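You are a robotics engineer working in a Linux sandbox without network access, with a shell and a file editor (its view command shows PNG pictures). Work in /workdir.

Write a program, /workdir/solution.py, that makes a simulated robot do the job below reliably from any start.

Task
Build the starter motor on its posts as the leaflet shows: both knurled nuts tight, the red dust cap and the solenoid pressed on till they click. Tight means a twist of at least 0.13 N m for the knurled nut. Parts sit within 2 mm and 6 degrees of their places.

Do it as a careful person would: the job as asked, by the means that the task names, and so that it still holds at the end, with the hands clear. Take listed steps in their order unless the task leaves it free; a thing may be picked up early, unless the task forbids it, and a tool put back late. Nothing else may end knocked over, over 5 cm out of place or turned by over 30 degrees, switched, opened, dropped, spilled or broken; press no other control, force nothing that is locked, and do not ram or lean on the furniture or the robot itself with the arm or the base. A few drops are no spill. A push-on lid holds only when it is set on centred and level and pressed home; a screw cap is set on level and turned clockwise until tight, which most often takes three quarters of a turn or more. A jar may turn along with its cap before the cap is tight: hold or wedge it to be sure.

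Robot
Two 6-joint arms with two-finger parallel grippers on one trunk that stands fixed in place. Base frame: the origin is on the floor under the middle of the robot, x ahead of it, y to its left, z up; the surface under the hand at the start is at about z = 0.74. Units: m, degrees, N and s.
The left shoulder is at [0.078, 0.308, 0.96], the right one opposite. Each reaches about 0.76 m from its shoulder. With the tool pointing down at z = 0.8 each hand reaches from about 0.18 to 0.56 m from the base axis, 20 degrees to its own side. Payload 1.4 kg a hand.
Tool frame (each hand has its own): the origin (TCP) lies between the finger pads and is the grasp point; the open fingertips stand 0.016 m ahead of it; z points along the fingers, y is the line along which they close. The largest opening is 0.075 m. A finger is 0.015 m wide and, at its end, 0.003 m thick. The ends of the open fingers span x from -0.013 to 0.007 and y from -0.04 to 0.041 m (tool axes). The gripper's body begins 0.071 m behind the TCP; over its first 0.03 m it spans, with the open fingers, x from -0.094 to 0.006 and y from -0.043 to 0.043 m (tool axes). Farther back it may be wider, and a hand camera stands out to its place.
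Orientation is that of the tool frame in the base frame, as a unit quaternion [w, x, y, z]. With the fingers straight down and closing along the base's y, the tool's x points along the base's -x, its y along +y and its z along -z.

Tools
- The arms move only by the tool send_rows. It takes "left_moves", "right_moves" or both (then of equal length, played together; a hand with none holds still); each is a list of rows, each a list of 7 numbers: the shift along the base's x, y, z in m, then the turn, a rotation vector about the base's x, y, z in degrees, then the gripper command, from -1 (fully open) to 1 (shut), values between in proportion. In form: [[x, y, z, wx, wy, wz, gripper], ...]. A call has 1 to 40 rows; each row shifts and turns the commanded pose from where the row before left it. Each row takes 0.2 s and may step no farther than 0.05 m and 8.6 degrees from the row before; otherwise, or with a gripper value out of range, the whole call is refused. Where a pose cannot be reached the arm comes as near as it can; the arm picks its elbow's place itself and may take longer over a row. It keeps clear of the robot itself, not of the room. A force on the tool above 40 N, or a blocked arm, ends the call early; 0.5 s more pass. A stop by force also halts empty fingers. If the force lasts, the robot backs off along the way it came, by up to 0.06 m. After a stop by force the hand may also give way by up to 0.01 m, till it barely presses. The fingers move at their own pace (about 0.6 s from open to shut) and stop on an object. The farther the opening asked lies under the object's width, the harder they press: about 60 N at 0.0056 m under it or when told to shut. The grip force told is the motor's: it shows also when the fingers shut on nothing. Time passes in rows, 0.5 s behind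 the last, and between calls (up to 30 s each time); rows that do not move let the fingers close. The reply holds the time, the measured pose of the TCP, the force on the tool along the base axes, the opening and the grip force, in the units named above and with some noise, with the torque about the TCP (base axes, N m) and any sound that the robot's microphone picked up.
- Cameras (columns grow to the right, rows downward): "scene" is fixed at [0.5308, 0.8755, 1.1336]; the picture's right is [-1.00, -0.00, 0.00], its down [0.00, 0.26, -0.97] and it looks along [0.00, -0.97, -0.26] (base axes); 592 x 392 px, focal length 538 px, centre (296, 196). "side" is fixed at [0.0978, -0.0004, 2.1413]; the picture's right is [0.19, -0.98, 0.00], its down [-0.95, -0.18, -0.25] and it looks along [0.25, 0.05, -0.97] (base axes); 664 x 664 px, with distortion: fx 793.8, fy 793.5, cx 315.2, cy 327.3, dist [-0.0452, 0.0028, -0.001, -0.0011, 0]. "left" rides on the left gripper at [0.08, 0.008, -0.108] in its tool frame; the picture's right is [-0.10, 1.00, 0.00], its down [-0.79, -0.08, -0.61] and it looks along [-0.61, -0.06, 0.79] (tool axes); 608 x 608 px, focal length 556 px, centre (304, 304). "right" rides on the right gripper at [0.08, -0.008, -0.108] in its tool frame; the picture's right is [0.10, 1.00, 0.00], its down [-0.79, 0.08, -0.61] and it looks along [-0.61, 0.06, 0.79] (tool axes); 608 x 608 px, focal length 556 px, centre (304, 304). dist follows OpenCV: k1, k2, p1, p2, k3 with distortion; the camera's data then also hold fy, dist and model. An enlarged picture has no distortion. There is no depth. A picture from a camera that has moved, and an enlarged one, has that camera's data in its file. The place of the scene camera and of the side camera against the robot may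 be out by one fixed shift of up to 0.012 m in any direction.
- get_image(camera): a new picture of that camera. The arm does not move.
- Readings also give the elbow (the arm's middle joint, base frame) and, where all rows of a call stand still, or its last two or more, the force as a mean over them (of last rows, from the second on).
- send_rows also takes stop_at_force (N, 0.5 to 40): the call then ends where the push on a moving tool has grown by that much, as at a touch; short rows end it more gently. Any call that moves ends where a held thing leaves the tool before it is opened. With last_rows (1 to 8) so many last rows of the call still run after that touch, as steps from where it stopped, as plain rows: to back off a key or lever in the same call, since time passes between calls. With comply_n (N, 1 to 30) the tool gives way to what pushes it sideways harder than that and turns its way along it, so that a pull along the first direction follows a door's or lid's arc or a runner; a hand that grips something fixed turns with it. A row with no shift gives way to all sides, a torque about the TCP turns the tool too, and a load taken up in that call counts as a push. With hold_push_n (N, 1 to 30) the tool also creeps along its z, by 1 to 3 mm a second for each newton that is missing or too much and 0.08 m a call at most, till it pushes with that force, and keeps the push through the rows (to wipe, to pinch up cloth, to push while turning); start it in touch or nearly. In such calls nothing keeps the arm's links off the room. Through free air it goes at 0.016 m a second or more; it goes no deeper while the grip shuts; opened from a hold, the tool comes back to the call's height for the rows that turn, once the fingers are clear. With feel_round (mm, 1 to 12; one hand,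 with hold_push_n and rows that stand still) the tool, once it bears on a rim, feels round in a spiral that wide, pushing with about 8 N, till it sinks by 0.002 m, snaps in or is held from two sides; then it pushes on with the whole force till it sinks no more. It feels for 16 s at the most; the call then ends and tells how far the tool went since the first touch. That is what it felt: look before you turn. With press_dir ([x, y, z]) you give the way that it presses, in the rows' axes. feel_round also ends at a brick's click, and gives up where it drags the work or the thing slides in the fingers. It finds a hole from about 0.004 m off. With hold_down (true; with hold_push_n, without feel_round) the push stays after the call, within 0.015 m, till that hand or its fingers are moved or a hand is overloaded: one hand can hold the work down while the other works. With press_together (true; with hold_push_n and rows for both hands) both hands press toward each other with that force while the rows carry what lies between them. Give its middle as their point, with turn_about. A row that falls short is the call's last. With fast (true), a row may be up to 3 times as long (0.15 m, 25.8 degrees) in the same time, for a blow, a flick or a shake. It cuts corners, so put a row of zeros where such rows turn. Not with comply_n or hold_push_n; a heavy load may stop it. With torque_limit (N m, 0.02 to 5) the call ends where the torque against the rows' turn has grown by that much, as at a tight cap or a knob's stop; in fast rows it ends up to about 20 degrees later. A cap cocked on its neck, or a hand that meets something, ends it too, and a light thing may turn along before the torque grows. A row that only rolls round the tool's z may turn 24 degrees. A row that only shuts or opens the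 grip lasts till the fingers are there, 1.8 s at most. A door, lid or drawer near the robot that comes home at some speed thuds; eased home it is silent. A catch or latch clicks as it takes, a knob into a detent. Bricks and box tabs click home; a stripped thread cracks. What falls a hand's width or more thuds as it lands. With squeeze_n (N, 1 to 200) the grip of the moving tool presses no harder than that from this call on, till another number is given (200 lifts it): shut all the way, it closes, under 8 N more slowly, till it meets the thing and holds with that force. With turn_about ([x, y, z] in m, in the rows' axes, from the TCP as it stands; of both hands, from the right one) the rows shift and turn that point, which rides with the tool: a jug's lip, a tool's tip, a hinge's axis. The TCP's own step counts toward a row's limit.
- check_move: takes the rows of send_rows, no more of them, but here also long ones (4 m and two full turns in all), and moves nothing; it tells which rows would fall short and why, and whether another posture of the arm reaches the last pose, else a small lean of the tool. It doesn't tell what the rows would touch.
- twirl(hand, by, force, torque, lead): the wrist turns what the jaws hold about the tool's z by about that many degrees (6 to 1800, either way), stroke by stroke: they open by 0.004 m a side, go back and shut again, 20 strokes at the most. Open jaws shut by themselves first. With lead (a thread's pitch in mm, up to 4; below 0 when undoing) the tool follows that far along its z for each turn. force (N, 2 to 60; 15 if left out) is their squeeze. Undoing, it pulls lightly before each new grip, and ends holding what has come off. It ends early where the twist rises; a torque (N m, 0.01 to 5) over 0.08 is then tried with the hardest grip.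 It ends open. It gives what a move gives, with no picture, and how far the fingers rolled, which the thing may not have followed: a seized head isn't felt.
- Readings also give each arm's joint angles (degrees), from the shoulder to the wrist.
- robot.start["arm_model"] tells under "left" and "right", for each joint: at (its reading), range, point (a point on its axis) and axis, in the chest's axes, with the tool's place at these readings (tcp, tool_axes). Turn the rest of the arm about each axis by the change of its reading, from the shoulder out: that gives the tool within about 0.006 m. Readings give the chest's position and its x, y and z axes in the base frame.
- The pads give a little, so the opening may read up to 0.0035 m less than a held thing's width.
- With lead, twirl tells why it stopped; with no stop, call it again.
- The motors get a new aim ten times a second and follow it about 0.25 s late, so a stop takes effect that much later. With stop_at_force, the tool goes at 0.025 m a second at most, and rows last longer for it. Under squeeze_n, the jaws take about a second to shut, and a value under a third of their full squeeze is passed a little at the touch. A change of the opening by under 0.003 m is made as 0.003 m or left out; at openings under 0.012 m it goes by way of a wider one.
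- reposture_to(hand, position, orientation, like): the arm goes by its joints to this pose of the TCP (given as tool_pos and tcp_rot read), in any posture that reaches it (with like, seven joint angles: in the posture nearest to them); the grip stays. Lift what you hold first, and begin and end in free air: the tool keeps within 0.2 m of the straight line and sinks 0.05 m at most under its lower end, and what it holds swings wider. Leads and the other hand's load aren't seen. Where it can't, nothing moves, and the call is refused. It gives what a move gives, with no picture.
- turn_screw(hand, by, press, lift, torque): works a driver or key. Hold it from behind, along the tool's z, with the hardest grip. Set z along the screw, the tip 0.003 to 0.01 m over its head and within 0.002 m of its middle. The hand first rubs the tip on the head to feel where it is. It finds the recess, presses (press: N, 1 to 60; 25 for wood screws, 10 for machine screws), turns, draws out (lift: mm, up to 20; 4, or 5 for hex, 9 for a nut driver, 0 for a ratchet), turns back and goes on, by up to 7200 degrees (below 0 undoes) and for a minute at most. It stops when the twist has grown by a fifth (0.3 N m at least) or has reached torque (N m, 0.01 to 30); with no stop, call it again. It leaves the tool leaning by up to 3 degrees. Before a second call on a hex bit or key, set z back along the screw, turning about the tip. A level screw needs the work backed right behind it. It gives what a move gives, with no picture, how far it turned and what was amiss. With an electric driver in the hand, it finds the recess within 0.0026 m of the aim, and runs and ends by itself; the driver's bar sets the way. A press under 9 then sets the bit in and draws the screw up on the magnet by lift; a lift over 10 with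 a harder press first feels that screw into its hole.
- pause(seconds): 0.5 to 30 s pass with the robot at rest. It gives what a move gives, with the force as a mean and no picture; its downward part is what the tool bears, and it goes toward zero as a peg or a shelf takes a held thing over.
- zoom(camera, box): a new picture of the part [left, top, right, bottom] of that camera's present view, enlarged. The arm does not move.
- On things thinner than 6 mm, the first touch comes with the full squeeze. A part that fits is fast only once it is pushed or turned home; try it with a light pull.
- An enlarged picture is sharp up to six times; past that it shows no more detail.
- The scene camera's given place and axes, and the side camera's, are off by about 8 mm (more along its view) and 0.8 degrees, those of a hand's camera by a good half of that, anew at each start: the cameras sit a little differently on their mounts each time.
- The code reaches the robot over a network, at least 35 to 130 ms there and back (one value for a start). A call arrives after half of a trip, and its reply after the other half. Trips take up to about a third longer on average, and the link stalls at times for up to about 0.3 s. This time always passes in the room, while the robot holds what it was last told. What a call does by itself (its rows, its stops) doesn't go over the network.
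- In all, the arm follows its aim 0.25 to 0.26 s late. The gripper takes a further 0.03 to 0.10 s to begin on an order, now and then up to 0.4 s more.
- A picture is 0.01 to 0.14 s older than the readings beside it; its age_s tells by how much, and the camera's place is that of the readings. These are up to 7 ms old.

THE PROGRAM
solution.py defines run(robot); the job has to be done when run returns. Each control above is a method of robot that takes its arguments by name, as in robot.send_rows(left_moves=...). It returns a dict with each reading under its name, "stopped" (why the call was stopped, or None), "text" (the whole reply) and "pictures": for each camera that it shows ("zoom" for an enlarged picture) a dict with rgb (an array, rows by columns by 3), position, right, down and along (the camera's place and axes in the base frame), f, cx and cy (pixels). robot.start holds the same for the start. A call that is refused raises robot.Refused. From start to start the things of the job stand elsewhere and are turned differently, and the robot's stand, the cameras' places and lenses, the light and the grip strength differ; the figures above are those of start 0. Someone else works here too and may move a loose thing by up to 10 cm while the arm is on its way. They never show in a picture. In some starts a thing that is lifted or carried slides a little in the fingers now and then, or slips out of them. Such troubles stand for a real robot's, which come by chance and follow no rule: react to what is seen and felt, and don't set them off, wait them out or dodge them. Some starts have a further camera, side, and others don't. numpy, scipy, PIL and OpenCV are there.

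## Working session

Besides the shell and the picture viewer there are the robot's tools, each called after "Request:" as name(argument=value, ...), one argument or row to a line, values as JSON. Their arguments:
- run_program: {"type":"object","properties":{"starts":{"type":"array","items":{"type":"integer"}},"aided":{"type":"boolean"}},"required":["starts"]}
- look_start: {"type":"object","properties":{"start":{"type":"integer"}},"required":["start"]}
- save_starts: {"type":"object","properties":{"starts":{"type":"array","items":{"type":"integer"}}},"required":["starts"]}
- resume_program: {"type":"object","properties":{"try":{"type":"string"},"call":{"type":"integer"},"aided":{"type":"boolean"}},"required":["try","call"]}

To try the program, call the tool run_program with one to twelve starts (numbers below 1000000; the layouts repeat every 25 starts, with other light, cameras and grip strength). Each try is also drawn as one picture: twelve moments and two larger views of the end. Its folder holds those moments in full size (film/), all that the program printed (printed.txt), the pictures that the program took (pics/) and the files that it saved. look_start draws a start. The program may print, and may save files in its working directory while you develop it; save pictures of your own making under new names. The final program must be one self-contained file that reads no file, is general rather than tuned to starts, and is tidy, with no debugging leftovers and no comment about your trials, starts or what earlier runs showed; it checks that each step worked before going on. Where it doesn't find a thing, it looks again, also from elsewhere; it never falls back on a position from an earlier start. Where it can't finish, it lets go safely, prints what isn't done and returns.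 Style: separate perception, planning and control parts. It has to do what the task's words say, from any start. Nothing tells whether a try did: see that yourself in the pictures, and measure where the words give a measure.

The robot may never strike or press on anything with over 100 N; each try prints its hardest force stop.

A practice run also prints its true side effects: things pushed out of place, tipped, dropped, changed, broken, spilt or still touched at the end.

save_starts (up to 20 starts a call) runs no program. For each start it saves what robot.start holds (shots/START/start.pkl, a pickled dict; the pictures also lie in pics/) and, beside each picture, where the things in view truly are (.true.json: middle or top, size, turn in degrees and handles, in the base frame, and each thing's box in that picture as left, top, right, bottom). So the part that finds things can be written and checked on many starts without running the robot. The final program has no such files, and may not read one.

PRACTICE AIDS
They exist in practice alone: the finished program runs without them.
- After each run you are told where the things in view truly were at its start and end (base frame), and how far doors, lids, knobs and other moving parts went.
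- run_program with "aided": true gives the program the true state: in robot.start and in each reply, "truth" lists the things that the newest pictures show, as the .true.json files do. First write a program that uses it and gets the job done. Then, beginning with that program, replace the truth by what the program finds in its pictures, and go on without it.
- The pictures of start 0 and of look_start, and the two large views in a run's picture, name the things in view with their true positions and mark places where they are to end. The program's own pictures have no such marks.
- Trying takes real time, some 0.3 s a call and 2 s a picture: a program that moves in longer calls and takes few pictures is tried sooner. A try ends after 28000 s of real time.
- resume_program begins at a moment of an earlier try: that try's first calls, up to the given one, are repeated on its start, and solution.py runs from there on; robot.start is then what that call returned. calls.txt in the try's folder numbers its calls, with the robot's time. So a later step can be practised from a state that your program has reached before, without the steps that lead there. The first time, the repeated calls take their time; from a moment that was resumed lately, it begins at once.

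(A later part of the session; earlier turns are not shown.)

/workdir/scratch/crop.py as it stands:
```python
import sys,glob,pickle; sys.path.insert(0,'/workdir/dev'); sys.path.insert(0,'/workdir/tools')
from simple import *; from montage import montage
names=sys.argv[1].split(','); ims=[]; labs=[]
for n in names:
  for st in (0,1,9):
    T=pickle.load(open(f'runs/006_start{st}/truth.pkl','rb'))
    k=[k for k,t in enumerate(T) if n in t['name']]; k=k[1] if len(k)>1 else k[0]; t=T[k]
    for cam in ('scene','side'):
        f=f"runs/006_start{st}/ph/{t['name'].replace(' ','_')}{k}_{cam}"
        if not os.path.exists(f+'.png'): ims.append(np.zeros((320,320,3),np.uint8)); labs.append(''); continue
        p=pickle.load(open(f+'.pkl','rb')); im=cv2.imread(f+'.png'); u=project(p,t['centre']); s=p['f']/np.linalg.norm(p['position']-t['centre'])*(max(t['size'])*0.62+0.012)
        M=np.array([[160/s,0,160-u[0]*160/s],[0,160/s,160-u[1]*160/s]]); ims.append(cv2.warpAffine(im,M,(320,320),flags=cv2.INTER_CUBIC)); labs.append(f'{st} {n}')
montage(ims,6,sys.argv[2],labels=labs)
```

```bash
cd /workdir && cat src/l_survey.py dev/devjob.py
```

```text
from k_sight import *

CELL = 2.5 * MM
LEAST_CREDIT = 0.3
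# Parts are looked for in this order. Those of one tier may look alike, and compete for what is seen.
TIERS = ([FRAME], [ARMATURE, CAP], [SOLENOID, RING, BRUSH_PLATE], [BRACKET, COVER, PINION], [CARRIER, PLUNGER, FORK],
         [NUT, PLANET, SPRING])
KEY_PAINTS = {kind: kind.shape.paints[:1] for kind in KINDS} | {ARMATURE: ["copper"], PINION: ["brass", "dark"], SOLENOID: ["brass", "black"]}


def board_from_afar(view):
    """The middle of the board as a fixed camera shows it."""
    xs, ys = np.meshgrid(np.arange(0.1, 0.8, 0.004), np.arange(-0.45, 0.5, 0.004), indexing="ij")
    points = np.dstack([xs, ys, 0 * xs + TABLE_HEIGHT + BOARD_THICKNESS])
    pixels = view.project(points).astype(np.float32)
    top = cv2.remap(view.rgb, pixels[..., 0], pixels[..., 1], cv2.INTER_LINEAR).astype(float) + 10
    blue = ((top[..., 2] / top[..., 0] > 1.25) & (top[..., 1] > 55)).astype(np.float32)
    cover = cv2.GaussianBlur(cv2.blur(blue, (137, 75), borderType=cv2.BORDER_CONSTANT), (0, 0), 3)
    return points.reshape(-1, 3)[cover.argmax()]


def housing_from_afar(view):
    starts, near = [], board_from_afar(view)
    for yaw in range(0, 360, 10):
        T = pose(turn(EZ, yaw), near)
        merit, shift = slide_search(HOUSING, T, view, 70, grain=1.5, most=200)
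        starts.append((merit, slid(T, view, shift, apply(T, HOUSING.middle))))
    starts.sort(key=lambda start: -start[0])
    return max((fit_pose(HOUSING, T, [view], stiffness(40, (1, 1, 8)), slack=5) for _, T in starts[:4]),
               key=lambda fit: fit.score)


def coverage(view, points, bodies):
    """How well a view shows what is at some points, from 0 to 1."""
    shown = cv2.erode(open_map(view, bodies), np.ones((25, 25), np.uint8), borderValue=0)
    return look_up(shown, view, points) * np.minimum(0.45 / np.linalg.norm(points - view.eye, axis=-1), 1) ** 2


def find_table(views, world):
    """The corners of the stretch of the table on which parts can lie: from its near edge to the leaflet's foot."""
    xs, ys = np.meshgrid(np.arange(0.05, 0.85, CELL), np.arange(-0.55, 0.55, 4 * CELL), indexing="ij")
    points = np.dstack([xs, ys, 0 * xs + world.board_top - BOARD_THICKNESS])
    shown = [look_up(open_map(view, []), view, points) for view in views]
    ground = sum(free * look_up(paint_map(view, paint), view, points) for view, free in zip(views, shown) for paint in ("board", "wood"))
    edge = xs[((ground - 0.3 * sum(shown)) / (sum(shown) + 0.1)).sum(1).cumsum().argmin(), 0]
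    return np.array([(min(edge, world.board[0] - BOARD_HALF[0]) - 0.01, -0.5), (world.board[0] + 0.3, 0.53)])


def find_leaflet(views, world):
    """The pose of the leaflet, which leans on its stand behind the board."""
    foot = pose(world.bench[:3, :3], [*world.board, world.board_top - BOARD_THICKNESS])
    shifts = np.array(list(itertools.product(np.arange(0.15, 0.36, 0.007), np.arange(-0.15, 0.15, 0.007), [0])))
    a, b, _, d = LEAFLET.solids[0].top
    across, up = (grid.ravel() for grid in np.meshgrid(np.linspace(-0.14, 1.14, 20), np.linspace(-0.15, 0.9, 12)))
    points = apply(foot, a + np.outer(across, b - a) + np.outer(up, d - a) + shifts[:, None])
    signs = np.where((across > 0) & (across < 1) & (up > 0), 1, -1)
    votes = sum(look_up(open_map(view, world.motor()), view, points)
                * (look_up(cv2.dilate(paint_map(view, "white"), np.ones((5, 5), np.uint8)), view, points) - 0.5) @ signs for view in views)
    start = shifted(foot, foot[:3, :3] @ shifts[votes.argmax()])
    return fit_pose(LEAFLET, start, views, stiffness((10, 10, 1), (0.2, 1.5, 3)), world.motor(), 8, np.zeros(3)).T


class Evidence:
    """How far some views agree that each cell of a space above the table holds the key paint of a kind."""

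    def __init__(self, kind, views, masks, area, table):
        self.corner = np.r_[area[0], table - 3 * CELL]
        self.size = np.r_[(area[1] - area[0]) / CELL, (2 * kind.shape.radius + BOARD_THICKNESS) / CELL + 6].astype(int)
        sums = np.zeros((*self.size[::-1], 2), np.float32)
        for view, mask in zip(views, masks):
            image = np.max([paint_map(view, paint) for paint in KEY_PAINTS[kind]], 0)
            image = cv2.blur(np.dstack([np.minimum(image, mask), mask]), (2, 2), anchor=(0, 0))
            lens = np.array([[view.f, 0, view.centre[0] - SHRINK], [0, view.f, view.centre[1] - SHRINK], [0, 0, SHRINK]])
            projection = lens @ inv(view.camera)[:3] @ pose(np.eye(3) * CELL, self.corner)
            for k, layer in enumerate(sums):
                layer += cv2.warpPerspective(image, np.c_[projection[:, :2], projection[:, 2:] @ [k, 1]], tuple(self.size[:2].tolist()),
                                             flags=cv2.WARP_INVERSE_MAP | cv2.INTER_NEAREST)
        self.cells = np.ascontiguousarray((sums[..., 0] / (sums[..., 1] + 100)).T)

    def at(self, middles, offsets):
        """For each of some middles the mean evidence at some offsets from it."""
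        cells = ((middles[:, None] - self.corner + offsets) / CELL + 0.5).astype(np.int32)
        return self.cells.take(np.ravel_multi_index(cells.T, self.size, mode="clip")).mean(0)

    def spots(self, world, reach):
        """Places on the table within some reach of which there is something, but for those behind the leaflet's foot."""
        found = cv2.dilate((self.cells[:, :, 3:].max(2) > 0.45).astype(np.uint8), np.ones((2 * int(reach / CELL) + 1,) * 2, np.uint8))
        spots = np.argwhere(found) * CELL + self.corner[:2]
        x, y, _ = apply(inv(world.leaflet), np.c_[spots, spots[:, 0]]).T
        return spots[(x < 0) | (np.abs(y) > 0.215)]


def attitudes(kind):
    """The ways in which a part can rest on level ground, but for turns that hardly show."""
    turns = range(0, kind.period, 15) if kind in (FORK, BRACKET, BRUSH_PLATE) else [0]
    ways = [turn(EZ, a) @ turn(EY, tilt) for tilt in ([0] if kind.flips else [0, 180]) for a in turns]
    if kind.lying_tilt:
        ways += [turn(EZ, a) @ turn(EY, kind.lying_tilt) for a in range(0, 180 if kind.flips else 360, 10 if kind.height > 50 * MM else 20)]
    return ways


def rest_heights(world, shape, R, spots):
    """The height of a shape's middle when it is let down, turned by R, on the table, and on the board at some spots."""
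    axes = world.bench[:3, :3]
    points = (shape.skin - shape.middle) @ R.T @ axes
    points = points[np.argsort(points[:, 2])]
    points = points[points[:, 2] < points[0, 2] + BOARD_THICKNESS + 3 * MM]
    points = points[np.sort(np.unique(np.floor(points[:, :2] / (4 * MM)) @ [1, 999], return_index=True)[1])]
    local = (spots - world.board) @ axes[:2, :2]
    over = np.ones((len(spots), len(points)), bool)
    for k in (0, 1):
        places, rows = np.unique(np.round(local[:, k] / MM), return_inverse=True)
        over &= (np.abs(places[:, None] * MM + points[:, k]) < BOARD_HALF[k] - MM)[rows]
    return world.board_top - BOARD_THICKNESS - points[0, 2], over.any(1) * (world.board_top - points[over.argmax(1), 2])


def resting_places(world, kind, spots):
    """Attitudes of a part, each with the places of its middle at which it could rest so: level, or off the board's edge."""
    local = (spots - world.board) @ world.bench[:2, :2]
    for R in attitudes(kind):
        table, board = rest_heights(world, kind.shape, R, spots)
        yield R, np.c_[spots, np.maximum(table, board)][world.on_board(spots, 5 * MM) | (board < table + 4 * MM)]
        for axis, side in itertools.product((0, 1), (-1, 1)):
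            outward, beyond = world.bench[:3, axis] * side, local[:, axis] * side - BOARD_HALF[axis]
            near = spots[(beyond > -4 * MM) & (beyond < kind.shape.radius) & (np.abs(local[:, 1 - axis]) < BOARD_HALF[1 - axis] + 10 * MM)]
            if len(near) and (R[2, 2] > 0.9 and kind.stands or R[2, 2] < -0.9 and not kind.period or abs(R[:, 2] @ outward) > 0.3):
                for leaning in (turn(cross(EZ, outward), tilt) @ R for tilt in (13, 20, 28, 38)):
                    table, board = rest_heights(world, kind.shape, leaning, near)
                    yield leaning, np.c_[near, np.maximum(table, board)][np.abs(board - table + MM) < 3 * MM]


@functools.lru_cache(256)
def telling_points(kind, up):
    """Points, from its middle, at which a part shows its key paint when a direction of it is up, and points round those."""
    shape = Shape([solid for solid in kind.shape.solids if getattr(solid, "paint", None) in KEY_PAINTS[kind]])
    inside, outside = shape.bulk(), shape.bulk(3.0, 6.0)
    if KEY_PAINTS[kind][0] in ("steel", "copper", "brown"):
        inside = shape.bulk(-2.0, 0.0, 600)
        inside = inside[np.isinf(kind.shape.cast(shape.middle + up, inside + np.array(up) * 3 * MM)[0])]
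        outside = outside[np.argsort(np.linalg.norm(outside[:, None] - inside, axis=2).min(1))[:100]]
    return [np.random.default_rng(0).permutation(points)[:40] - kind.shape.middle for points in (inside, outside)]


def likely_places(world, kind, evidence, count):
    """Yields the places where a part would fill the evidence best, each with the ways in which it could lie there.

    A way is an attitude, places for the part's middle, and how well it would fill the evidence at each."""
    shape, ways = kind.shape, []
    for R, middles in resting_places(world, kind, evidence.spots(world, shape.radius / 3)):
        inside, outside = (points @ R.T for points in telling_points(kind, tuple(R[2].round())))
        for some, least in ((3, 0.12), (9, 0.25)):
            middles = middles[evidence.at(middles, inside[:some]) > least]
        if len(middles):
            ways.append((R, middles, evidence.at(middles, inside) - 0.85 * evidence.at(middles, outside)))
    for _ in range(count if ways else 0):
        _, middles, merits = max(ways, key=lambda way: way[2].max())
        middle, best, here = middles[merits.argmax()], merits.max(), []
        if best < 0.06:
            return
        for R, middles, merits in ways:
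            distances = np.linalg.norm(middles - middle, axis=1)
            near = (distances < 0.4 * shape.radius + 4 * MM) & (merits > 0.4 * best - 0.05)
            if near.any():
                here.append((R, middles[near], merits[near]))
            merits[distances < 0.8 * shape.radius] = -1
        yield sorted(here, key=lambda way: -way[2].max() - 0.1 * (way[0][2, 2] > 0.999))[:30]


def way_poses(shape, R, middles):
    poses = np.tile(pose(R), (len(middles), 1, 1))
    poses[:, :3, 3] = middles - R @ shape.middle
    return poses


def likeliest_ways(shape, ways, views, occluders, count=5):
    """Those poses among some ways of lying whose edges some views bear out best, and how well they do."""
    starts = []
    for R, middles, merits in ways:
        poses = way_poses(shape, R, middles)
        edges = [seen_edges(shape, poses[merits.argmax()], view, occluders, 80) for view in views]
        borne = sum(pose_merits(shape, poses, view, some, 1.6) for view, some in zip(views, edges))
        merits = borne / (sum(len(some[0]) for some in edges) + 20) + 0.25 * merits
        starts.append((merits.max(), poses[merits.argmax()]))
    starts.sort(key=lambda start: -start[0])
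    return starts[0][0], [T for _, T in starts[:count] + [start for start in starts[count:] if start[1][2, 2] > 0.999][:2]]


def best_views(shape, T, views, masks, count=3):
    """Those views that show the most of a shape, from different sides."""
    points, middle = apply(T, shape.bulk(count=50)), apply(T, shape.middle)
    shares = np.array([look_up(mask, view, points).mean() for view, mask in zip(views, masks)])
    merits = shares ** 2 / np.sqrt([view.pixel_size(middle) for view in views])
    lines = np.array([unit(view.eye - middle) for view in views])
    chosen = []
    while len(chosen) < count and shares[merits.argmax()] > 0.3 and merits.max() > 0:
        chosen.append(merits.argmax())
        merits *= np.clip(0.5 + np.linalg.norm(lines - lines[chosen[-1]], axis=1), 0, 1)
        merits[chosen[-1]] = 0
    return [views[k] for k in chosen]


def other_ways(kind, T):
    """Poses that differ from one only in ways that hardly show: turned about the axis, or end for end."""
    turns = spins(np.arange(0, kind.period, 12)) if kind.period and kind is not FORK else np.eye(4)[None]
    return T @ (np.concatenate([turns, end_for_end(kind) @ turns]) if kind in (FRAME, NUT, CAP, RING) else turns)


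def refined(kind, T, views, occluders, prior):
    """The best fit of a part among the ways in which it may lie where it was found. The way given wins a close call."""
    given, *others = other_ways(kind, T)
    if len(others) > 3:
        others.sort(key=lambda T: -support(kind, fit_pose(kind.shape, T, views, prior, occluders, 0.3, most=250), views, occluders))
    fits = [fit_pose(kind.shape, T, views, prior, occluders, 1.5) for T in [given, *others[:3]]]
    return max(fits, key=lambda fit: support(kind, fit, views, occluders) * (1.03 if fit is fits[0] else 1))


def painted(kind, fit, views, occluders):
    shares = [paint_share(kind, T, [view], occluders) for view, T in zip(views, fit.seen_at)]
    return np.average(shares, weights=fit.counts + 1e-6)


def support(kind, fit, views, occluders):
    """How much speaks for one fit of a part against others. Parts seldom lie upside down."""
    return (fit.score - 0.25) * math.sqrt(fit.count) * painted(kind, fit, views, occluders) * (1 - 0.06 * (fit.T[2, 2] < -0.7))


def credit_for(kind, fit, views, occluders):
    """How well both the edges and the colours of some views bear out a part at a fitted pose."""
    return fit.score * min(painted(kind, fit, views, occluders) / 0.7, 1) * min(fit.count / 60, 1)


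def grounded(world, kind, T):
    """A fitted pose made level and set on the ground, where it is nearly so."""
    middle, axis = apply(T, kind.shape.middle), T[:3, 2]
    tilt = min((0, kind.lying_tilt, 180), key=lambda tilt: abs(tilt - angle_between(axis, EZ)))
    if abs(tilt - angle_between(axis, EZ)) < 3 + 0.04 / kind.shape.radius:
        T = turned_about(T, aligning(axis, turn(EZ, yaw_of(axis)) @ turn(EY, tilt)[:, 2]), middle)
    drop = middle[2] - np.maximum(*rest_heights(world, kind.shape, T[:3, :3], middle[None, :2]))[0]
    return shifted(T, -EZ * drop * (abs(drop) < 4 * MM))


def candidates(world, kind, count, views, masks, area, breadth):
    """The likeliest things of a kind that some views show in an area, each with its credit as its score."""
    evidence = Evidence(kind, views, masks, area, world.board_top - BOARD_THICKNESS)
    shape, occluders, prior, places, things = kind.shape, world.bodies(), stiffness((4, 4, 1), (6, 6, 15)), [], []
    for ways in likely_places(world, kind, evidence, 4 * (count + breadth)):
        poses = [way_poses(shape, R, middles)[merits.argmax()] for R, middles, merits in ways[:4]]
        near = best_views(shape, poses[0], views, masks)
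        if near and any(least_paint_share(kind, T, near, occluders) > 0.15 for T in poses):
            places.append((*likeliest_ways(shape, ways, near, occluders), near))
        if len(places) == count + breadth:
            break
    for merit, starts, near in sorted(places, key=lambda place: -place[0])[:count + breadth // 2]:
        if sum(thing.score > 0.62 for thing in things) < count + (kind in TIERS[-1]):
            fit = max((fit_pose(shape, T, near, prior, occluders, 2.5, most=200) for T in starts),
                      key=lambda fit: support(kind, fit, near, occluders))
            if credit_for(kind, fit, near, occluders) > 0.7 * LEAST_CREDIT:
                fit = refined(kind, fit.T, near, occluders, prior)
                things.append(Thing(kind, grounded(world, kind, fit.T), credit_for(kind, fit, near, occluders)))
            note("candidate", kind=kind.name, merit=round(merit, 2), credit=round(credit_for(kind, fit, near, occluders), 2), at=apply(fit.T, kind.shape.middle) / MM, fit=fit)
    return things


def label_shows(T, views, occluders):
    """Whether any of some views would show the label of a field frame at a pose."""
    points, _, normals, *_ = next(LABEL.edges())
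    points, normals = apply(T, points + EZ * 10 * MM), normals @ T[:3, :3].T
    return any((view.shows(view.project(points)) & ~hidden(view.eye, points, [*occluders, *view.hands])
                & (((view.eye - points) * normals).sum(1) > 0.3 * np.linalg.norm(view.eye - points, axis=1))).mean() > 0.3 for view in views)


def is_certain(thing, sure, views, world):
    """Whether a part that has been found needs no closer look."""
    if thing.kind is FRAME and not label_shows(thing.T, views, world.bodies(without=thing)):
        return False
    return thing.score > sure + 0.15 * (thing.T[2, 2] < -0.5 and not thing.kind.flips)


def overlap(a, b):
    """The larger share of either of two bodies that lies within the other's hull."""
    return max((p[0].hull_distance(apply(inv(p[1]) @ q[1], q[0].bulk(count=50))) < 0).mean() for p, q in ((a, b), (b, a)))


def find_things(world, wanted, views, area, breadth=5):
    """Adds to the world those of some kinds of things that the views show in an area. Returns the kinds not found."""
    wanted = list(wanted)
    for tier in TIERS:
        known = [body for body in world.bodies() if body[0] is not LEAFLET]
        masks = [open_map(view, known) for view in views] if set(tier) & set(wanted) else None
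        found = [thing for kind in tier if kind in wanted
                 for thing in candidates(world, kind, wanted.count(kind), views, masks, area, breadth)]
        for thing in sorted(found, key=lambda thing: -thing.score):
            if thing.kind in wanted and thing.score > LEAST_CREDIT and all(overlap(thing.body, rival.body) < 0.25 for rival in world.loose):
                wanted.remove(thing.kind)
                world.loose.append(thing)
    return wanted
"""The job with notes and overlay pictures, for practice runs."""
import sys,os,time,pickle,traceback
for p in ('src','dev','tools'): sys.path.insert(0,'/workdir/'+p)
from p_job import *
import devnote
from montage import montage
np.set_printoptions(precision=2,suppress=True,linewidth=200)
LOG=open('notes.txt','w')
def devlog(*w): print(*w,file=LOG,flush=True)
def draw(v,items,occ):
    im=(255*(v.rgb[:,:,::-1]/255.)**.75).astype(np.uint8).copy()
    for (sh,T),col in zip(items,((0,255,0),(255,0,255),(0,255,255))):
        P=seen_edges(sh,T,v,occ+[b for b in items if b[0] is not sh],most=1500)[0]
        for u in v.project(apply(T,P)): cv2.circle(im,(int((u[0]-.5)*16),int((u[1]-.5)*16)),10,col,-1,cv2.LINE_AA,4)
    return im
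class DevJob(Job):
    count=0
    def __init__(self,robot):
        super().__init__(robot); devnote.HOOK[0]=self.note
    def note(self,tag,views=(),shapes=(),**kw):
        self.count+=1; out=[]
        for k,x in kw.items():
            if k=='fit': out.append('score %s n %s'%(x.scores,x.counts.astype(int)))
            elif k in('moved','miss','sd'): out.append('%s %s'%(k,np.r_[x[:3]/MM,np.degrees(x[3:])]))
            else: out.append('%s %s'%(k,x))
        devlog('%3d %.1f'%(self.count,self.rig.reply['t']),tag,*out)
        if views:
            os.makedirs('n',exist_ok=True)
            ims=[draw(v,[(sh,Ts[i]) for sh,Ts in shapes],[]) for i,v in enumerate(views)]
            cv2.imwrite('n/%03d_%s.jpg'%(self.count,tag.replace(' ','_')),np.hstack(ims),[1,88])
            dump(self,'n/%03d.pkl'%self.count,views=list(views),shapes=[Ts for _,Ts in shapes])
BYNAME={k.name:k for k in KINDS}; BYNAME['starter armature']=ARMATURE
import copyreg
def kind_named(n): return BYNAME[n]
copyreg.pickle(Kind,lambda k:(kind_named,(k.name,)))
def unpack_view(d,jpg):
    v=View.__new__(View); v.__dict__=d; v.rgb=cv2.imdecode(jpg,1); v.paint_maps={}; v.hands=[]; v.__dict__.setdefault('balance',None); return v
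copyreg.pickle(View,lambda v:(unpack_view,({k:x for k,x in v.__dict__.items() if k not in('rgb','store','paint_maps','hands')},cv2.imencode('.jpg',np.ascontiguousarray(v.rgb),[1,96,cv2.IMWRITE_JPEG_SAMPLING_FACTOR,cv2.IMWRITE_JPEG_SAMPLING_FACTOR_444])[1])))
def dump(job,name,**more):
    w=job.world; sh=w._shape; w._shape=(-1,None)
    pickle.dump(dict(world=w,arms=job.rig.arms,cal=job.calibration.__dict__,lenses={h:View(np.zeros((8,8,3),np.uint8),v.f,v.centre,v.camera) for h,v in job.sight.lenses.items()},reply={k:v for k,v in job.rig.reply.items() if k!='pictures'},count=job.count,
        balances=job.sight.balances,table=job.scout.table,last_seen=job.last_seen,nuts_tight=job.nuts_tight,**more),open(name,'wb')); w._shape=sh
def restore(name,robot=None):
    d=pickle.load(open(name,'rb')); job=DevJob.__new__(DevJob); job.robot=robot; job.count=d['count']
    for v in d['lenses'].values(): v.rgb=np.zeros((608,608,3),np.uint8); v.size=np.array([608,608])
    job.calibration=Calibration.__new__(Calibration); job.calibration.__dict__=d['cal']; job.calibration.adopt(job.calibration.state)
    job.rig=Rig.__new__(Rig); job.rig.__dict__.update(robot=robot,calibration=job.calibration,reply=d['reply'],arms=d['arms'],heard='')
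    job.world=d['world']; job.sight=Sight.__new__(Sight); job.sight.__dict__.update(robot=robot,rig=job.rig,calibration=job.calibration,lenses=d['lenses'],world=job.world,balances=d.get('balances',{}))
    job.mover=Mover(job.rig,job.calibration,job.world); devnote.HOOK[0]=job.note; job.scout=Scout(job); job.scout.table=d.get('table'); job.last_seen=d.get('last_seen',{}); job.nuts_tight=d.get('nuts_tight',False)
    for k,x in World(np.eye(4)).__dict__.items(): job.world.__dict__.setdefault(k,x)
    for v in d.get('views',()): v.hands=job.sight.hands(v.posture.hand)
    job.saved=d; return job
class Counting:
    """wraps the robot, counts calls"""
    def __init__(s,robot,n=0): s._r=robot; s.start=robot.start; s.Refused=robot.Refused; s.n=n; s.real=0; s.log=[]; s.job=None
    def __getattr__(s,k):
        f=getattr(s._r,k)
        def g(**kw):
            t=time.time(); r=f(**kw); s.n+=1; s.real+=time.time()-t; s.last=r
            s.log.append(dict(n=s.n,real=time.time()-t,call=k,kw=kw,reply={a:b for a,b in r.items() if a not in('pictures','truth')},postures=s.job and {h:a.posture for h,a in s.job.rig.arms.items()},aims=s.job and {h:(a.aim.copy(),a.way.copy()) for h,a in s.job.rig.arms.items()}))
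            return r
        return g
def drive(robot,state=None,last=18,patch=None):
    """state: None (from the start) or a pkl to restore"""
    import resource
    t0=time.time(); robot=Counting(robot)
    if state:
        job=restore(state,robot); robot.n=job.saved['call']; job.rig.take_reply(robot.start)
        for h in HANDS: job.rig.resync(h)
    else: job=DevJob(robot)
    robot.job=job
    def stamp(tag):
        dump(job,f'{tag}.pkl',call=robot.n); devlog('STEP',tag,'call',robot.n,'t %.0f real %.0f in calls %.0f cpu %.0f MB %d'%(job.rig.reply['t'],time.time()-t0,robot.real,time.process_time(),resource.getrusage(0).ru_maxrss//1000))
    class Enough(Exception): pass
    def build(step):
        i=len(job.world.built); stamp(f's{i}')
        if i>=last: raise Enough
        Job.build(job,step)
    def tighten(): stamp('nuts'); Job.tighten(job)
    def find(kinds,area):
        V=job.scout.views; before=list(job.world.loose); ok=Scout.find(job.scout,kinds,area); loose=job.world.loose; job.world.loose=before
        dump(job,'find%03d.pkl'%job.count,views=V,kinds=kinds,area=area); job.world.loose=loose
        devlog('FOUND',', '.join('%s %.2f %s t%.0f'%(t.kind.name,t.score,(t.middle/MM).round().astype(int),angle_between(t.T[:3,2],EZ)) for t in loose if t not in before)); return ok
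    job.build,job.tighten,job.scout.find=build,tighten,find
    try:
        if patch: patch(job)
        try:
            if not state: job.prepare()
            job.assemble(); devlog('DONE')
        except Stuck as trouble: devlog('GAVE UP',trouble,job.left_to_do()[:1]); dump(job,'crash.pkl',call=robot.n)
        job.stand_clear()
    except Enough: pass
    except Exception:
        devlog('CRASH',traceback.format_exc()); dump(job,'crash.pkl',call=robot.n)
    stamp('end'); pickle.dump(robot.log,open('log.pkl','wb'))
import glob,json
def views_of_run(run,cal):
    """all hand-camera pictures of a run (not resumed) with poses by a calibration"""
    d='/workdir/runs/'+run; L=pickle.load(open(d+'/log.pkl','rb')); files=[f for f in sorted(glob.glob(d+'/pics/*.png')) if '/000_' not in f]; out=[]; last=None
    for e in L:
        if e['call'] in('get_image','zoom'):
            f=files.pop(0); j=json.load(open(f[:-4]+'.json')); h=e['kw']['camera']
            if h not in HANDS: continue
            p=e.get('postures',{}).get(h) or Posture(h,joint_reading(last,h),0)
            v=View(cv2.imread(f)[:,:,::-1].copy(),j['f'],(j['cx'],j['cy']),cal.camera(p)); v.posture=p; v.width=last[h+'_width']; v.file=f; out.append(v)
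        elif 'left_width' in e['reply']: last=e['reply']
    return out
```

```bash
cd /workdir && cat tools/planets.py && python3 tools/planets.py 040 2>&1 | cut -c1-420 | head -70
```

```text
import re,sys,glob
for d in sorted(glob.glob('/workdir/runs/%s_start*'%sys.argv[1])):
    on=False; out=''
    for l in open(d+'/notes.txt'):
        n=[float(x) for x in re.findall(r'-?\d+\.\d*',l)]
        if ' == ' in l:
            on='planet gear' in l and 'True' in l
            if on: out+='\n'+d[-7:]+' '+re.search(r'hand (\w)',l)[1]+' t'+re.search(r'tilt (\S+)',l)[1]+': '; first=True
        elif on and ' shut ' in l: out+='w%.1f '%(n[1]*1000)
        elif on and ' load ' in l and first: out+='cams%d '%len(re.search(r'score \[(.*?)\]',l)[1].split()); first=False
        elif on and ' swing ' in l: out+='(%.1f %.1f %.1f)'%tuple(n[1:4])
        elif on and ' tips ' in l: out+='T%.1f '%n[1]
        elif on and ' miss miss' in l: out+='.'
        elif on and ' after ' in l: out+=' AFTER '+re.search(r'score (\[.*?\])',l)[1]
        elif on and 'TROUBLE' in l: out+=' !'+l.split('trouble')[1].strip()[-18:]
    if d[-2:] not in sys.argv[2:]: print(out[1:])
start11 r t-30.0: w0.0  !ed the planet gear
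start11 r t-30.0: w14.6 cams2 ..(-0.7 0.2 71.8)..(-0.7 -0.3 68.7) AFTER [0.57 0.71]
start11 l t-20.0: w14.6 cams2 ..(0.1 0.7 71.4)..(1.1 -0.1 70.9)(1.1 -0.0 70.8)T5.2 ..(0.7 -1.0 70.1)(-0.6 -1.5 67.0) AFTER [0.59 0.65]
start11 r t-25.0: w13.8 cams2 ..(0.7 0.5 74.4)(-0.0 0.2 71.8).(-0.5 -0.0 70.0)(-0.5 0.0 70.0)T6.6 ...(0.0 -0.2 70.4)(-0.6 -0.4 69.4)(-0.4 -0.3 69.4)T6.6 ...(-0.7 0.6 69.9)(-0.5 0.6 68.9) AFTER [0.54 0.67]
start12 l t-30.0: w13.8 cams2 ..(0.7 -0.4 74.8)(-0.2 -0.1 72.7)..(0.7 -0.3 70.9)(1.0 -0.4 69.9)T6.7 ..(0.6 -0.5 71.1)T6.8 ...(0.9 0.8 70.6)(0.7 0.7 70.4)(0.8 0.7 70.4)T6.6 ...(-1.0 -0.3 67.5) AFTER [0.52 0.63]
start12 l t-15.0: w13.8  ! has left the hand AFTER [0.33 0.47] AFTER [0.42 0.54]
start12 l t-15.0: w13.8 cams2 ..(-2.6 2.5 70.4)...T5.1 ..(-0.2 -0.8 70.8)(-1.4 0.4 69.8)(-1.1 0.4 69.8)T4.9 ..(-0.3 1.3 70.5)(-0.1 1.3 70.2)(-0.3 1.5 69.8)T4.8 ...(0.4 -0.8 71.5)T4.6 ..(-0.6 -0.2 71.1)(-0.7 0.5 69.7)T4.7  AFTER [0.64 0.67] AFTER [0.59 0.67] !ip the planet gear !ip the planet gear !ip the planet gear !ip the planet gear !ip the planet gear !ip the planet gear !ip the planet gear !ip the planet gear

start16 l t-25.0: w14.7 cams1 ..(-0.7 1.1 71.1)...(1.1 -0.2 70.7)(1.4 1.2 70.8)T4.5 ..(-0.5 -0.6 69.0)(-1.7 0.1 67.1) AFTER [0.6] AFTER [0.41 0.54]
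start16 l t-25.0: w14.5 cams2 ..(1.1 -0.7 72.8).(-0.1 -0.9 70.3)(-0.2 -1.0 70.2)T5.3 ..(1.0 -0.1 69.9)(0.2 -0.9 69.6)(0.1 -0.9 69.6)T5.2 ..(0.2 0.9 70.9)(-0.0 0.9 70.7)(0.2 0.6 70.5)T5.1 ..(1.8 -1.4 69.9)(1.3 -2.5 70.1)(1.4 -2.4 70.0)(1.2 -2.8 70.0)(1.2 -3.0 69.8)T5.3 ..(-1.9 -0.2 70.4)(-1.9 -0.3 70.1)T5.2 ...(1.3 0.1 70.6)T5.3  !ear does not go in
start16 l t-25.0: cams2 ..(0.4 0.8 73.7)(-0.3 0.8 71.8)..(0.6 -0.0 70.4)(0.2 -0.9 70.5)T5.5 ..(1.0 -1.3 70.3)(1.0 -1.5 70.2)T5.6 ...(1.4 1.0 70.5)T5.5 ..(0.2 -0.2 70.1)T5.4 .(-0.4 0.3 70.5)T5.5 ..(1.5 -0.4 70.4)(1.4 -0.4 70.3)T5.5  !ear does not go in
start16 l t-25.0: w13.9 cams2 ..(-0.3 0.1 71.3)..(1.3 -0.9 70.3)(1.3 -1.1 69.9)(1.1 -1.3 69.9)(1.4 -1.3 69.7)(1.4 -1.7 69.6)T5.7 ..(-0.8 0.1 69.7)(-0.9 -0.2 69.5)(-1.0 -0.4 69.5)T5.8 .(-0.5 0.4 69.8)T5.8 ..(-0.3 -1.0 70.8)T5.6 ...(-0.8 0.1 70.7)T5.7 ..(0.2 0.2 70.1)(0.3 -0.2 70.0)T5.7  !ear does not go in
start16 l t-25.0: cams2 ..(-0.7 -0.1 72.5)..(0.1 -0.6 70.6)(-0.0 -1.2 70.5)T5.9 ..(0.1 0.0 69.8)(-0.0 -0.1 69.9)(-0.1 -1.2 69.6)(-0.1 -1.5 69.6)T5.9 ...(0.2 -1.1 70.0)(0.5 -1.0 70.0)T5.8 ..(0.2 -0.9 70.1)(0.0 -1.5 69.9)T5.9 ..(-1.0 -0.5 70.4)(-0.8 -0.5 70.3)(-0.9 -0.7 70.1)T5.9 ..(0.7 0.1 69.9)(0.6 -0.0 69.9)T6.0  !ear does not go in
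start16 l t-25.0: w13.7 cams2 ..(-0.7 0.4 73.2)(-0.6 0.3 72.7)..(0.2 -0.3 70.2)T6.1 ..(-1.9 -0.5 70.6)(-1.8 -0.6 70.4)T6.1 ..(0.7 0.4 70.0)T6.1 ..(1.4 -1.2 70.4)T6.0 ..(-1.1 -1.4 70.4)(-1.1 -1.3 70.3)T5.9 ...(1.2 -0.4 70.7)(0.8 -1.2 70.6)T6.0  !ear does not go in
start16 l t-25.0: cams2 ..(0.8 -0.3 72.0).(0.4 -1.1 70.8)(0.6 -2.4 70.4)(0.6 -2.5 70.4)T6.2 ...(1.2 0.4 69.9)(0.9 -0.2 69.8)T6.3 ..(1.3 0.9 70.5)(1.5 1.0 70.5)T6.2 ..(0.5 -1.5 69.9)(0.3 -1.9 69.8)T6.2 ...(-0.4 0.2 70.0)(-0.4 0.1 70.0)T6.3 ..(1.5 -0.0 70.7)T6.3  !ear does not go in
start16 l t-25.0: w13.9 cams2 ..(-1.1 0.3 72.4)..(-0.8 -0.6 70.0)T5.7 ..(-0.0 -0.1 71.0)T5.7 ..(-0.1 0.6 70.7)T5.6 ...(-0.1 -0.8 70.7)T5.6 ...(-0.2 -0.0 70.4)(-0.4 -0.8 70.2)(-0.2 -1.1 70.4)T5.6 ...(1.6 -0.1 70.1)(1.3 -0.1 70.0)T5.7  !ear does not go in
start17 l t-25.0: w13.6 cams1 ..(-0.0 0.6 71.5). !hifted in the hand !ip the planet gear !ip the planet gear !ip the planet gear !ip the planet gear !ip the planet gear !ip the planet gear !ip the planet gear !ip the planet gear !ip the planet gear

start19 l t-25.0: w13.6 cams2 ..(-1.4 0.1 72.7)..(-0.2 -0.1 69.5)(-0.6 0.0 68.2) AFTER [0.54 0.68]
start19 l t-15.0: w14.6 cams2 ..(-0.2 0.5 71.0)..(-0.6 0.3 69.3)(-0.5 0.2 69.3)(-0.5 -0.2 68.8) AFTER [0.66 0.72]
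start19 l t-10.0: w14.6 cams2 ...(-0.5 -0.4 75.6)(0.1 -1.3 74.0)T4.0 ..(-0.4 0.8 73.9)(-1.2 1.5 72.5)...(0.1 -0.5 70.4)(0.4 -0.8 70.3)(0.5 -0.8 70.0)T3.9 .T2.9  AFTER [0.4  0.71] !move was cut short
start20 r t-35.0: w14.8 cams2 ..(-1.6 -0.1 71.9)...(-1.2 0.8 69.6)(-1.1 0.8 69.7)(-1.1 0.9 69.6)(-1.0 1.1 69.4)T6.2 ...(0.7 0.2 70.9)(0.5 0.4 69.3)(0.5 0.5 69.2) AFTER [0.59 0.69]
start20 l t-15.0: w14.5 cams2 ..(-1.1 1.1 73.3)(-1.2 1.1 73.0)..(0.1 0.1 69.3)(-0.1 -0.3 69.1) AFTER [0.59 0.66]
start20 l t-10.0: w13.9 cams2 ..(-0.3 0.8 70.0)..(-0.3 0.4 68.3) AFTER [0.54 0.65] AFTER [0.62 0.76]
start21 r t-35.0: w13.8 cams1 ..(-0.2 -0.5 68.3) AFTER [0.57]
start21 r t-10.0: w14.5 cams2 ..(-0.0 0.5 71.6).(-0.8 -0.6 66.8) AFTER [0.63 0.63]
start21 r t-25.0: w14.0 cams2 ..(-1.0 -0.8 71.1)..(0.3 -0.1 69.5)(-1.3 -0.2 68.8) AFTER [0.53 0.72]

start23 l t-25.0: w13.7 cams1 ...(-0.9 1.8 72.3)..(-0.3 -0.1 68.2) AFTER [0.6]
start23 l t-15.0: w13.9 cams2 ..(0.8 0.4 72.2).(-0.7 -0.2 69.2)(-1.0 0.0 68.0) AFTER [0.54 0.66]
start23 r t-25.0: w13.9 cams2 ..(-0.2 -0.3 73.1)(-0.2 -0.3 73.1)(-0.8 0.1 72.2)...(-0.5 -0.0 70.6)(-0.7 -0.2 69.4)T5.9 ..(0.7 0.9 71.0)T6.0 ..(-0.2 -0.1 70.6)T5.9 ...(0.2 -0.6 70.9)(0.6 -0.1 69.5)T5.9 ..(-1.3 0.2 69.8)T5.9 ..(0.8 -0.1 69.9)(1.2 0.1 69.6)(0.5 0.1 69.1) AFTER [0.44 0.75]
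_start8 r t-30.0: w13.7 cams2 ..(-1.6 -0.7 72.8)...(0.8 0.8 72.0)(0.7 0.8 71.9)T4.2 ..(1.1 0.9 71.5)(1.1 1.1 71.5)T4.6 ..(-0.6 1.3 71.1)(-0.5 1.4 71.0)T4.1 ..(0.2 0.1 71.0)(0.2 0.4 70.5)(0.3 0.3 70.5)T4.0  AFTER [0.65 0.66]
_start8 l t-25.0:  !s not where it was
_start8 l t-25.0: w13.7 cams2 ..(0.8 -1.4 73.5)(-1.6 -0.6 69.1)...(0.7 0.4 70.9)T5.8 ...(-1.0 -0.0 68.8) AFTER [0.53 0.72]
_start8 r t-25.0: w14.4 cams2 ...(-1.4 -1.2 71.2)...(-1.1 -1.0 70.3)(-1.0 -1.0 70.0)T5.7 ..(-0.8 -0.7 69.8)T5.4 ..(-0.1 1.0 69.8)(-0.1 1.0 69.8)(0.3 1.2 69.8)(-0.1 1.6 69.8)T5.4 ..(0.8 -0.5 70.6)T5.5 ..(-0.8 -0.4 70.8)(-0.9 -0.5 70.2)T5.5 ..(0.3 -0.0 69.0) AFTER [0.55 0.7 ]
```

```bash
cd /workdir && cat tools/crop.py && for s in 11 12 16 19 20 21 23 8; do grep -n "after" runs/040_start$s/notes.txt | sed -n 5,9p | cut -c1-150 | sed "s/^/$s /"; done
```

```text
"""crop.py out cols size RUN:N[:k] ... : raw crops of noted views round the first shape"""
import sys; sys.path.insert(0,'/workdir/dev')
import os; out=os.path.abspath(sys.argv[1]); os.chdir('/workdir/scratch')
from devjob import *
cols,mm=int(sys.argv[2]),float(sys.argv[3]); ims=[]; S=1400//cols
for a in sys.argv[4:]:
    r,n,*k=a.split(':'); d=pickle.load(open('/workdir/runs/%s/n/%03d.pkl'%(r,int(n)),'rb'))
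    for i,v in enumerate(d['views']):
        if k and int(k[0])!=i: continue
        p=d['shapes'][0][i][:3,3]+EZ*.004; u=v.project(p); h=mm*MM/v.pixel_size(p)
        im=cv2.warpAffine(v.rgb,np.array([[S/2/h,0,S/2-u[0]*S/2/h],[0,S/2/h,S/2-u[1]*S/2/h]]),(S,S),flags=cv2.INTER_CUBIC)
        im=(255*(im[:,:,::-1]/255.)**.7).astype(np.uint8).copy(); cv2.putText(im,'%s %s'%(r[-7:],n),(3,14),0,.5,(0,255,255)); ims.append(im)
while len(ims)%cols: ims.append(np.zeros_like(ims[0]))
cv2.imwrite(out,np.vstack([np.hstack(ims[i:i+cols]) for i in range(0,len(ims),cols)]))
11 161:154 502.6 after score [0.57 0.71] n [104  79] moved [-0.16  0.74  0.11  0.32  0.36 -0.35] anchors [0.76 0.79] paint 0.8
11 187:179 554.7 after score [0.59 0.65] n [104  84] moved [ 0.37 -0.47  0.16 -0.01  0.03  0.16] anchors [0.77 0.74] paint 0.81
11 228:219 637.5 after score [0.54 0.67] n [98 72] moved [ 0.04  0.49  0.11  0.06  0.1  -0.36] anchors [0.72 0.78] paint 0.81
11 239:229 670.1 after score [0.82 0.87] n [310 321] moved [-0.83  0.35 -0.28  0.01  0.16  1.4 ] anchors [0.61 0.67] paint 0.83
11 254:243 713.6 after score [0.69 0.71] n [327 239] moved [ 0.54 -0.11  0.75  0.22 -0.07 -6.07] anchors [0.58 0.58] paint 0.74
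12 158:152 420.2 after score [0.52 0.63] n [102  80] moved [ 0.13 -0.27  0.15  0.16  0.11  0.  ] anchors [0.73 0.75] paint 0.78
12 166:159 464.9 after score [0.33 0.47] n [ 71 104] moved [ 0.01 -0.19 -0.22  0.4   0.29  0.  ] anchors [0.79 0.77] paint 0.44
12 167:160 481.5 after score [0.42 0.54] n [67 92] moved [ 0.02 -0.19 -0.19  0.66  0.21  0.03] anchors [0.81 0.77] paint 0.68
12 228:220 611.5 after score [0.64 0.67] n [105  52] moved [ 1.29 -0.59  0.16 -4.49  3.74  0.85] anchors [0.74 0.78] paint 0.83
12 229:221 636.5 after score [0.59 0.67] n [80 68] moved [ 2.37 -0.77  0.13 -4.62 -3.61 -1.19] anchors [0.78 0.77] paint 0.82
16 158:152 452.1 after score [0.6] n [85] moved [-0.22  0.51 -0.12  1.79  0.78 -0.04] anchors [0.76] paint 0.27
16 159:153 468.4 after score [0.41 0.54] n [79 68] moved [-0.15  0.36 -0.21  0.97  0.17 -0.02] anchors [0.82 0.75] paint 0.52
19 145:139 467.6 after score [0.54 0.68] n [106  84] moved [-0.26  0.15  0.13 -0.33 -0.01 -0.42] anchors [0.73 0.76] paint 0.74
19 169:162 553.1 after score [0.66 0.72] n [103  77] moved [ 0.29 -0.2   0.13 -0.04  0.12  0.07] anchors [0.74 0.76] paint 0.8
19 211:203 672.9 after score [0.4  0.71] n [ 89 104] moved [  1.83   5.26  12.29 -17.12   0.06  -0.11] anchors [0.77 0.78] paint 0.49
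19 231:222 768.9 stopped text ['stopped in row 12 (right hand): the force on the tool passed its limit at 48 N (the readings are from after the stop); th
20 166:160 518.3 after score [0.59 0.69] n [83 77] moved [-0.1   0.13  0.06 -0.39 -0.2  -0.  ] anchors [0.73 0.79] paint 0.81
20 185:178 575.2 after score [0.59 0.66] n [105  83] moved [ 0.42 -0.18  0.06 -0.22  0.17  0.04] anchors [0.76 0.77] paint 0.82
20 207:199 657.2 after score [0.54 0.65] n [96 41] moved [-0.37 -0.84  0.47 -4.55  4.01  0.28] anchors [0.71 0.79] paint 0.91
20 208:200 675.7 after score [0.62 0.76] n [95 68] moved [ 0.03 -0.28  0.25 -0.21  0.33 -0.67] anchors [0.8  0.77] paint 0.87
20 221:212 719.4 after score [0.87 0.82] n [326 324] moved [-0.57  0.3  -0.14 -0.22  0.12  0.53] anchors [0.71 0.69] paint 0.51
21 160:152 595.7 after score [0.57] n [104] moved [ 0.45 -0.39  0.46 -0.12  0.16  0.1 ] anchors [0.77] paint 0.57
21 175:166 645.0 after score [0.63 0.63] n [103  28] moved [-1.08 -0.16  0.07  0.43 -0.07 -0.21] anchors [0.72 0.78] paint 0.84
21 193:183 691.6 after score [0.53 0.72] n [105  77] moved [ 0.03  0.26  0.07  0.19  0.52 -0.07] anchors [0.74 0.78] paint 0.86
21 221:210 757.0 after score [0.84 0.72] n [304 326] moved [-0.67  0.02 -0.28  0.02  0.25  0.95] anchors [0.71 0.67] paint 0.81
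21 243:230 843.5 after score [0.68 0.73] n [351 286] moved [-0.24 -0.97  0.73 -0.23  0.17  6.16] anchors [0.59 0.51] paint 0.81
23 138:133 412.6 after score [0.   0.65] n [  0 256] moved [-0.29  0.34  0.09  0.51  0.27 -1.17] anchors [0.83 0.72] paint 0.87
23 157:151 484.6 after score [0.6] n [103] moved [-0.17  0.22  0.38 -0.13  0.46 -0.02] anchors [0.75] paint 0.53
23 173:166 530.8 after score [0.54 0.66] n [99 76] moved [-0.29 -0.35 -0.02  0.25 -0.17  0.03] anchors [0.76 0.73] paint 0.86
23 230:222 618.7 after score [0.44 0.75] n [78 80] moved [ 0.6   0.12 -0.13  0.58  0.29 -0.72] anchors [0.7  0.79] paint 0.82
23 242:233 652.4 after score [0.76 0.84] n [310 320] moved [-0.65 -0.27 -0.27  0.12  0.05  0.34] anchors [0.59 0.71] paint 0.81
8 177:170 487.6 after score [0.65 0.66] n [93 80] moved [-0.24  0.15  0.05  0.93  0.29  0.25] anchors [0.74 0.72] paint 0.79
8 215:206 568.4 after score [0.53 0.72] n [102  84] moved [ 0.08 -0.06  0.11 -0.54 -0.    0.35] anchors [0.73 0.79] paint 0.77
8 271:261 671.6 after score [0.55 0.7 ] n [103  76] moved [ 0.33  0.36  0.06  0.03  0.12 -0.16] anchors [0.74 0.7 ] paint 0.85
8 283:272 715.8 after score [0.71 0.85] n [294 309] moved [-0.85 -0.05 -0.27  0.03  0.11  0.45] anchors [0.62 0.69] paint 0.82
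8 295:283 766.4 after score [0.68 0.68] n [345 282] moved [ 0.62 -0.43  0.81 -0.25  0.03 -7.31] anchors [0.56 0.55] paint 0.8
```

```bash
cd /workdir && python3 tools/crop.py scratch/c.jpg 5 30 040_start12:159 040_start12:160 040_start16:152 040_start16:153 040_start12:220 040_start12:221 040_start11:179 040_start21:152 040_start23:151 040_start20:199 040_start23:222 040_start19:203:0 && echo ok
```

```text
ok
```

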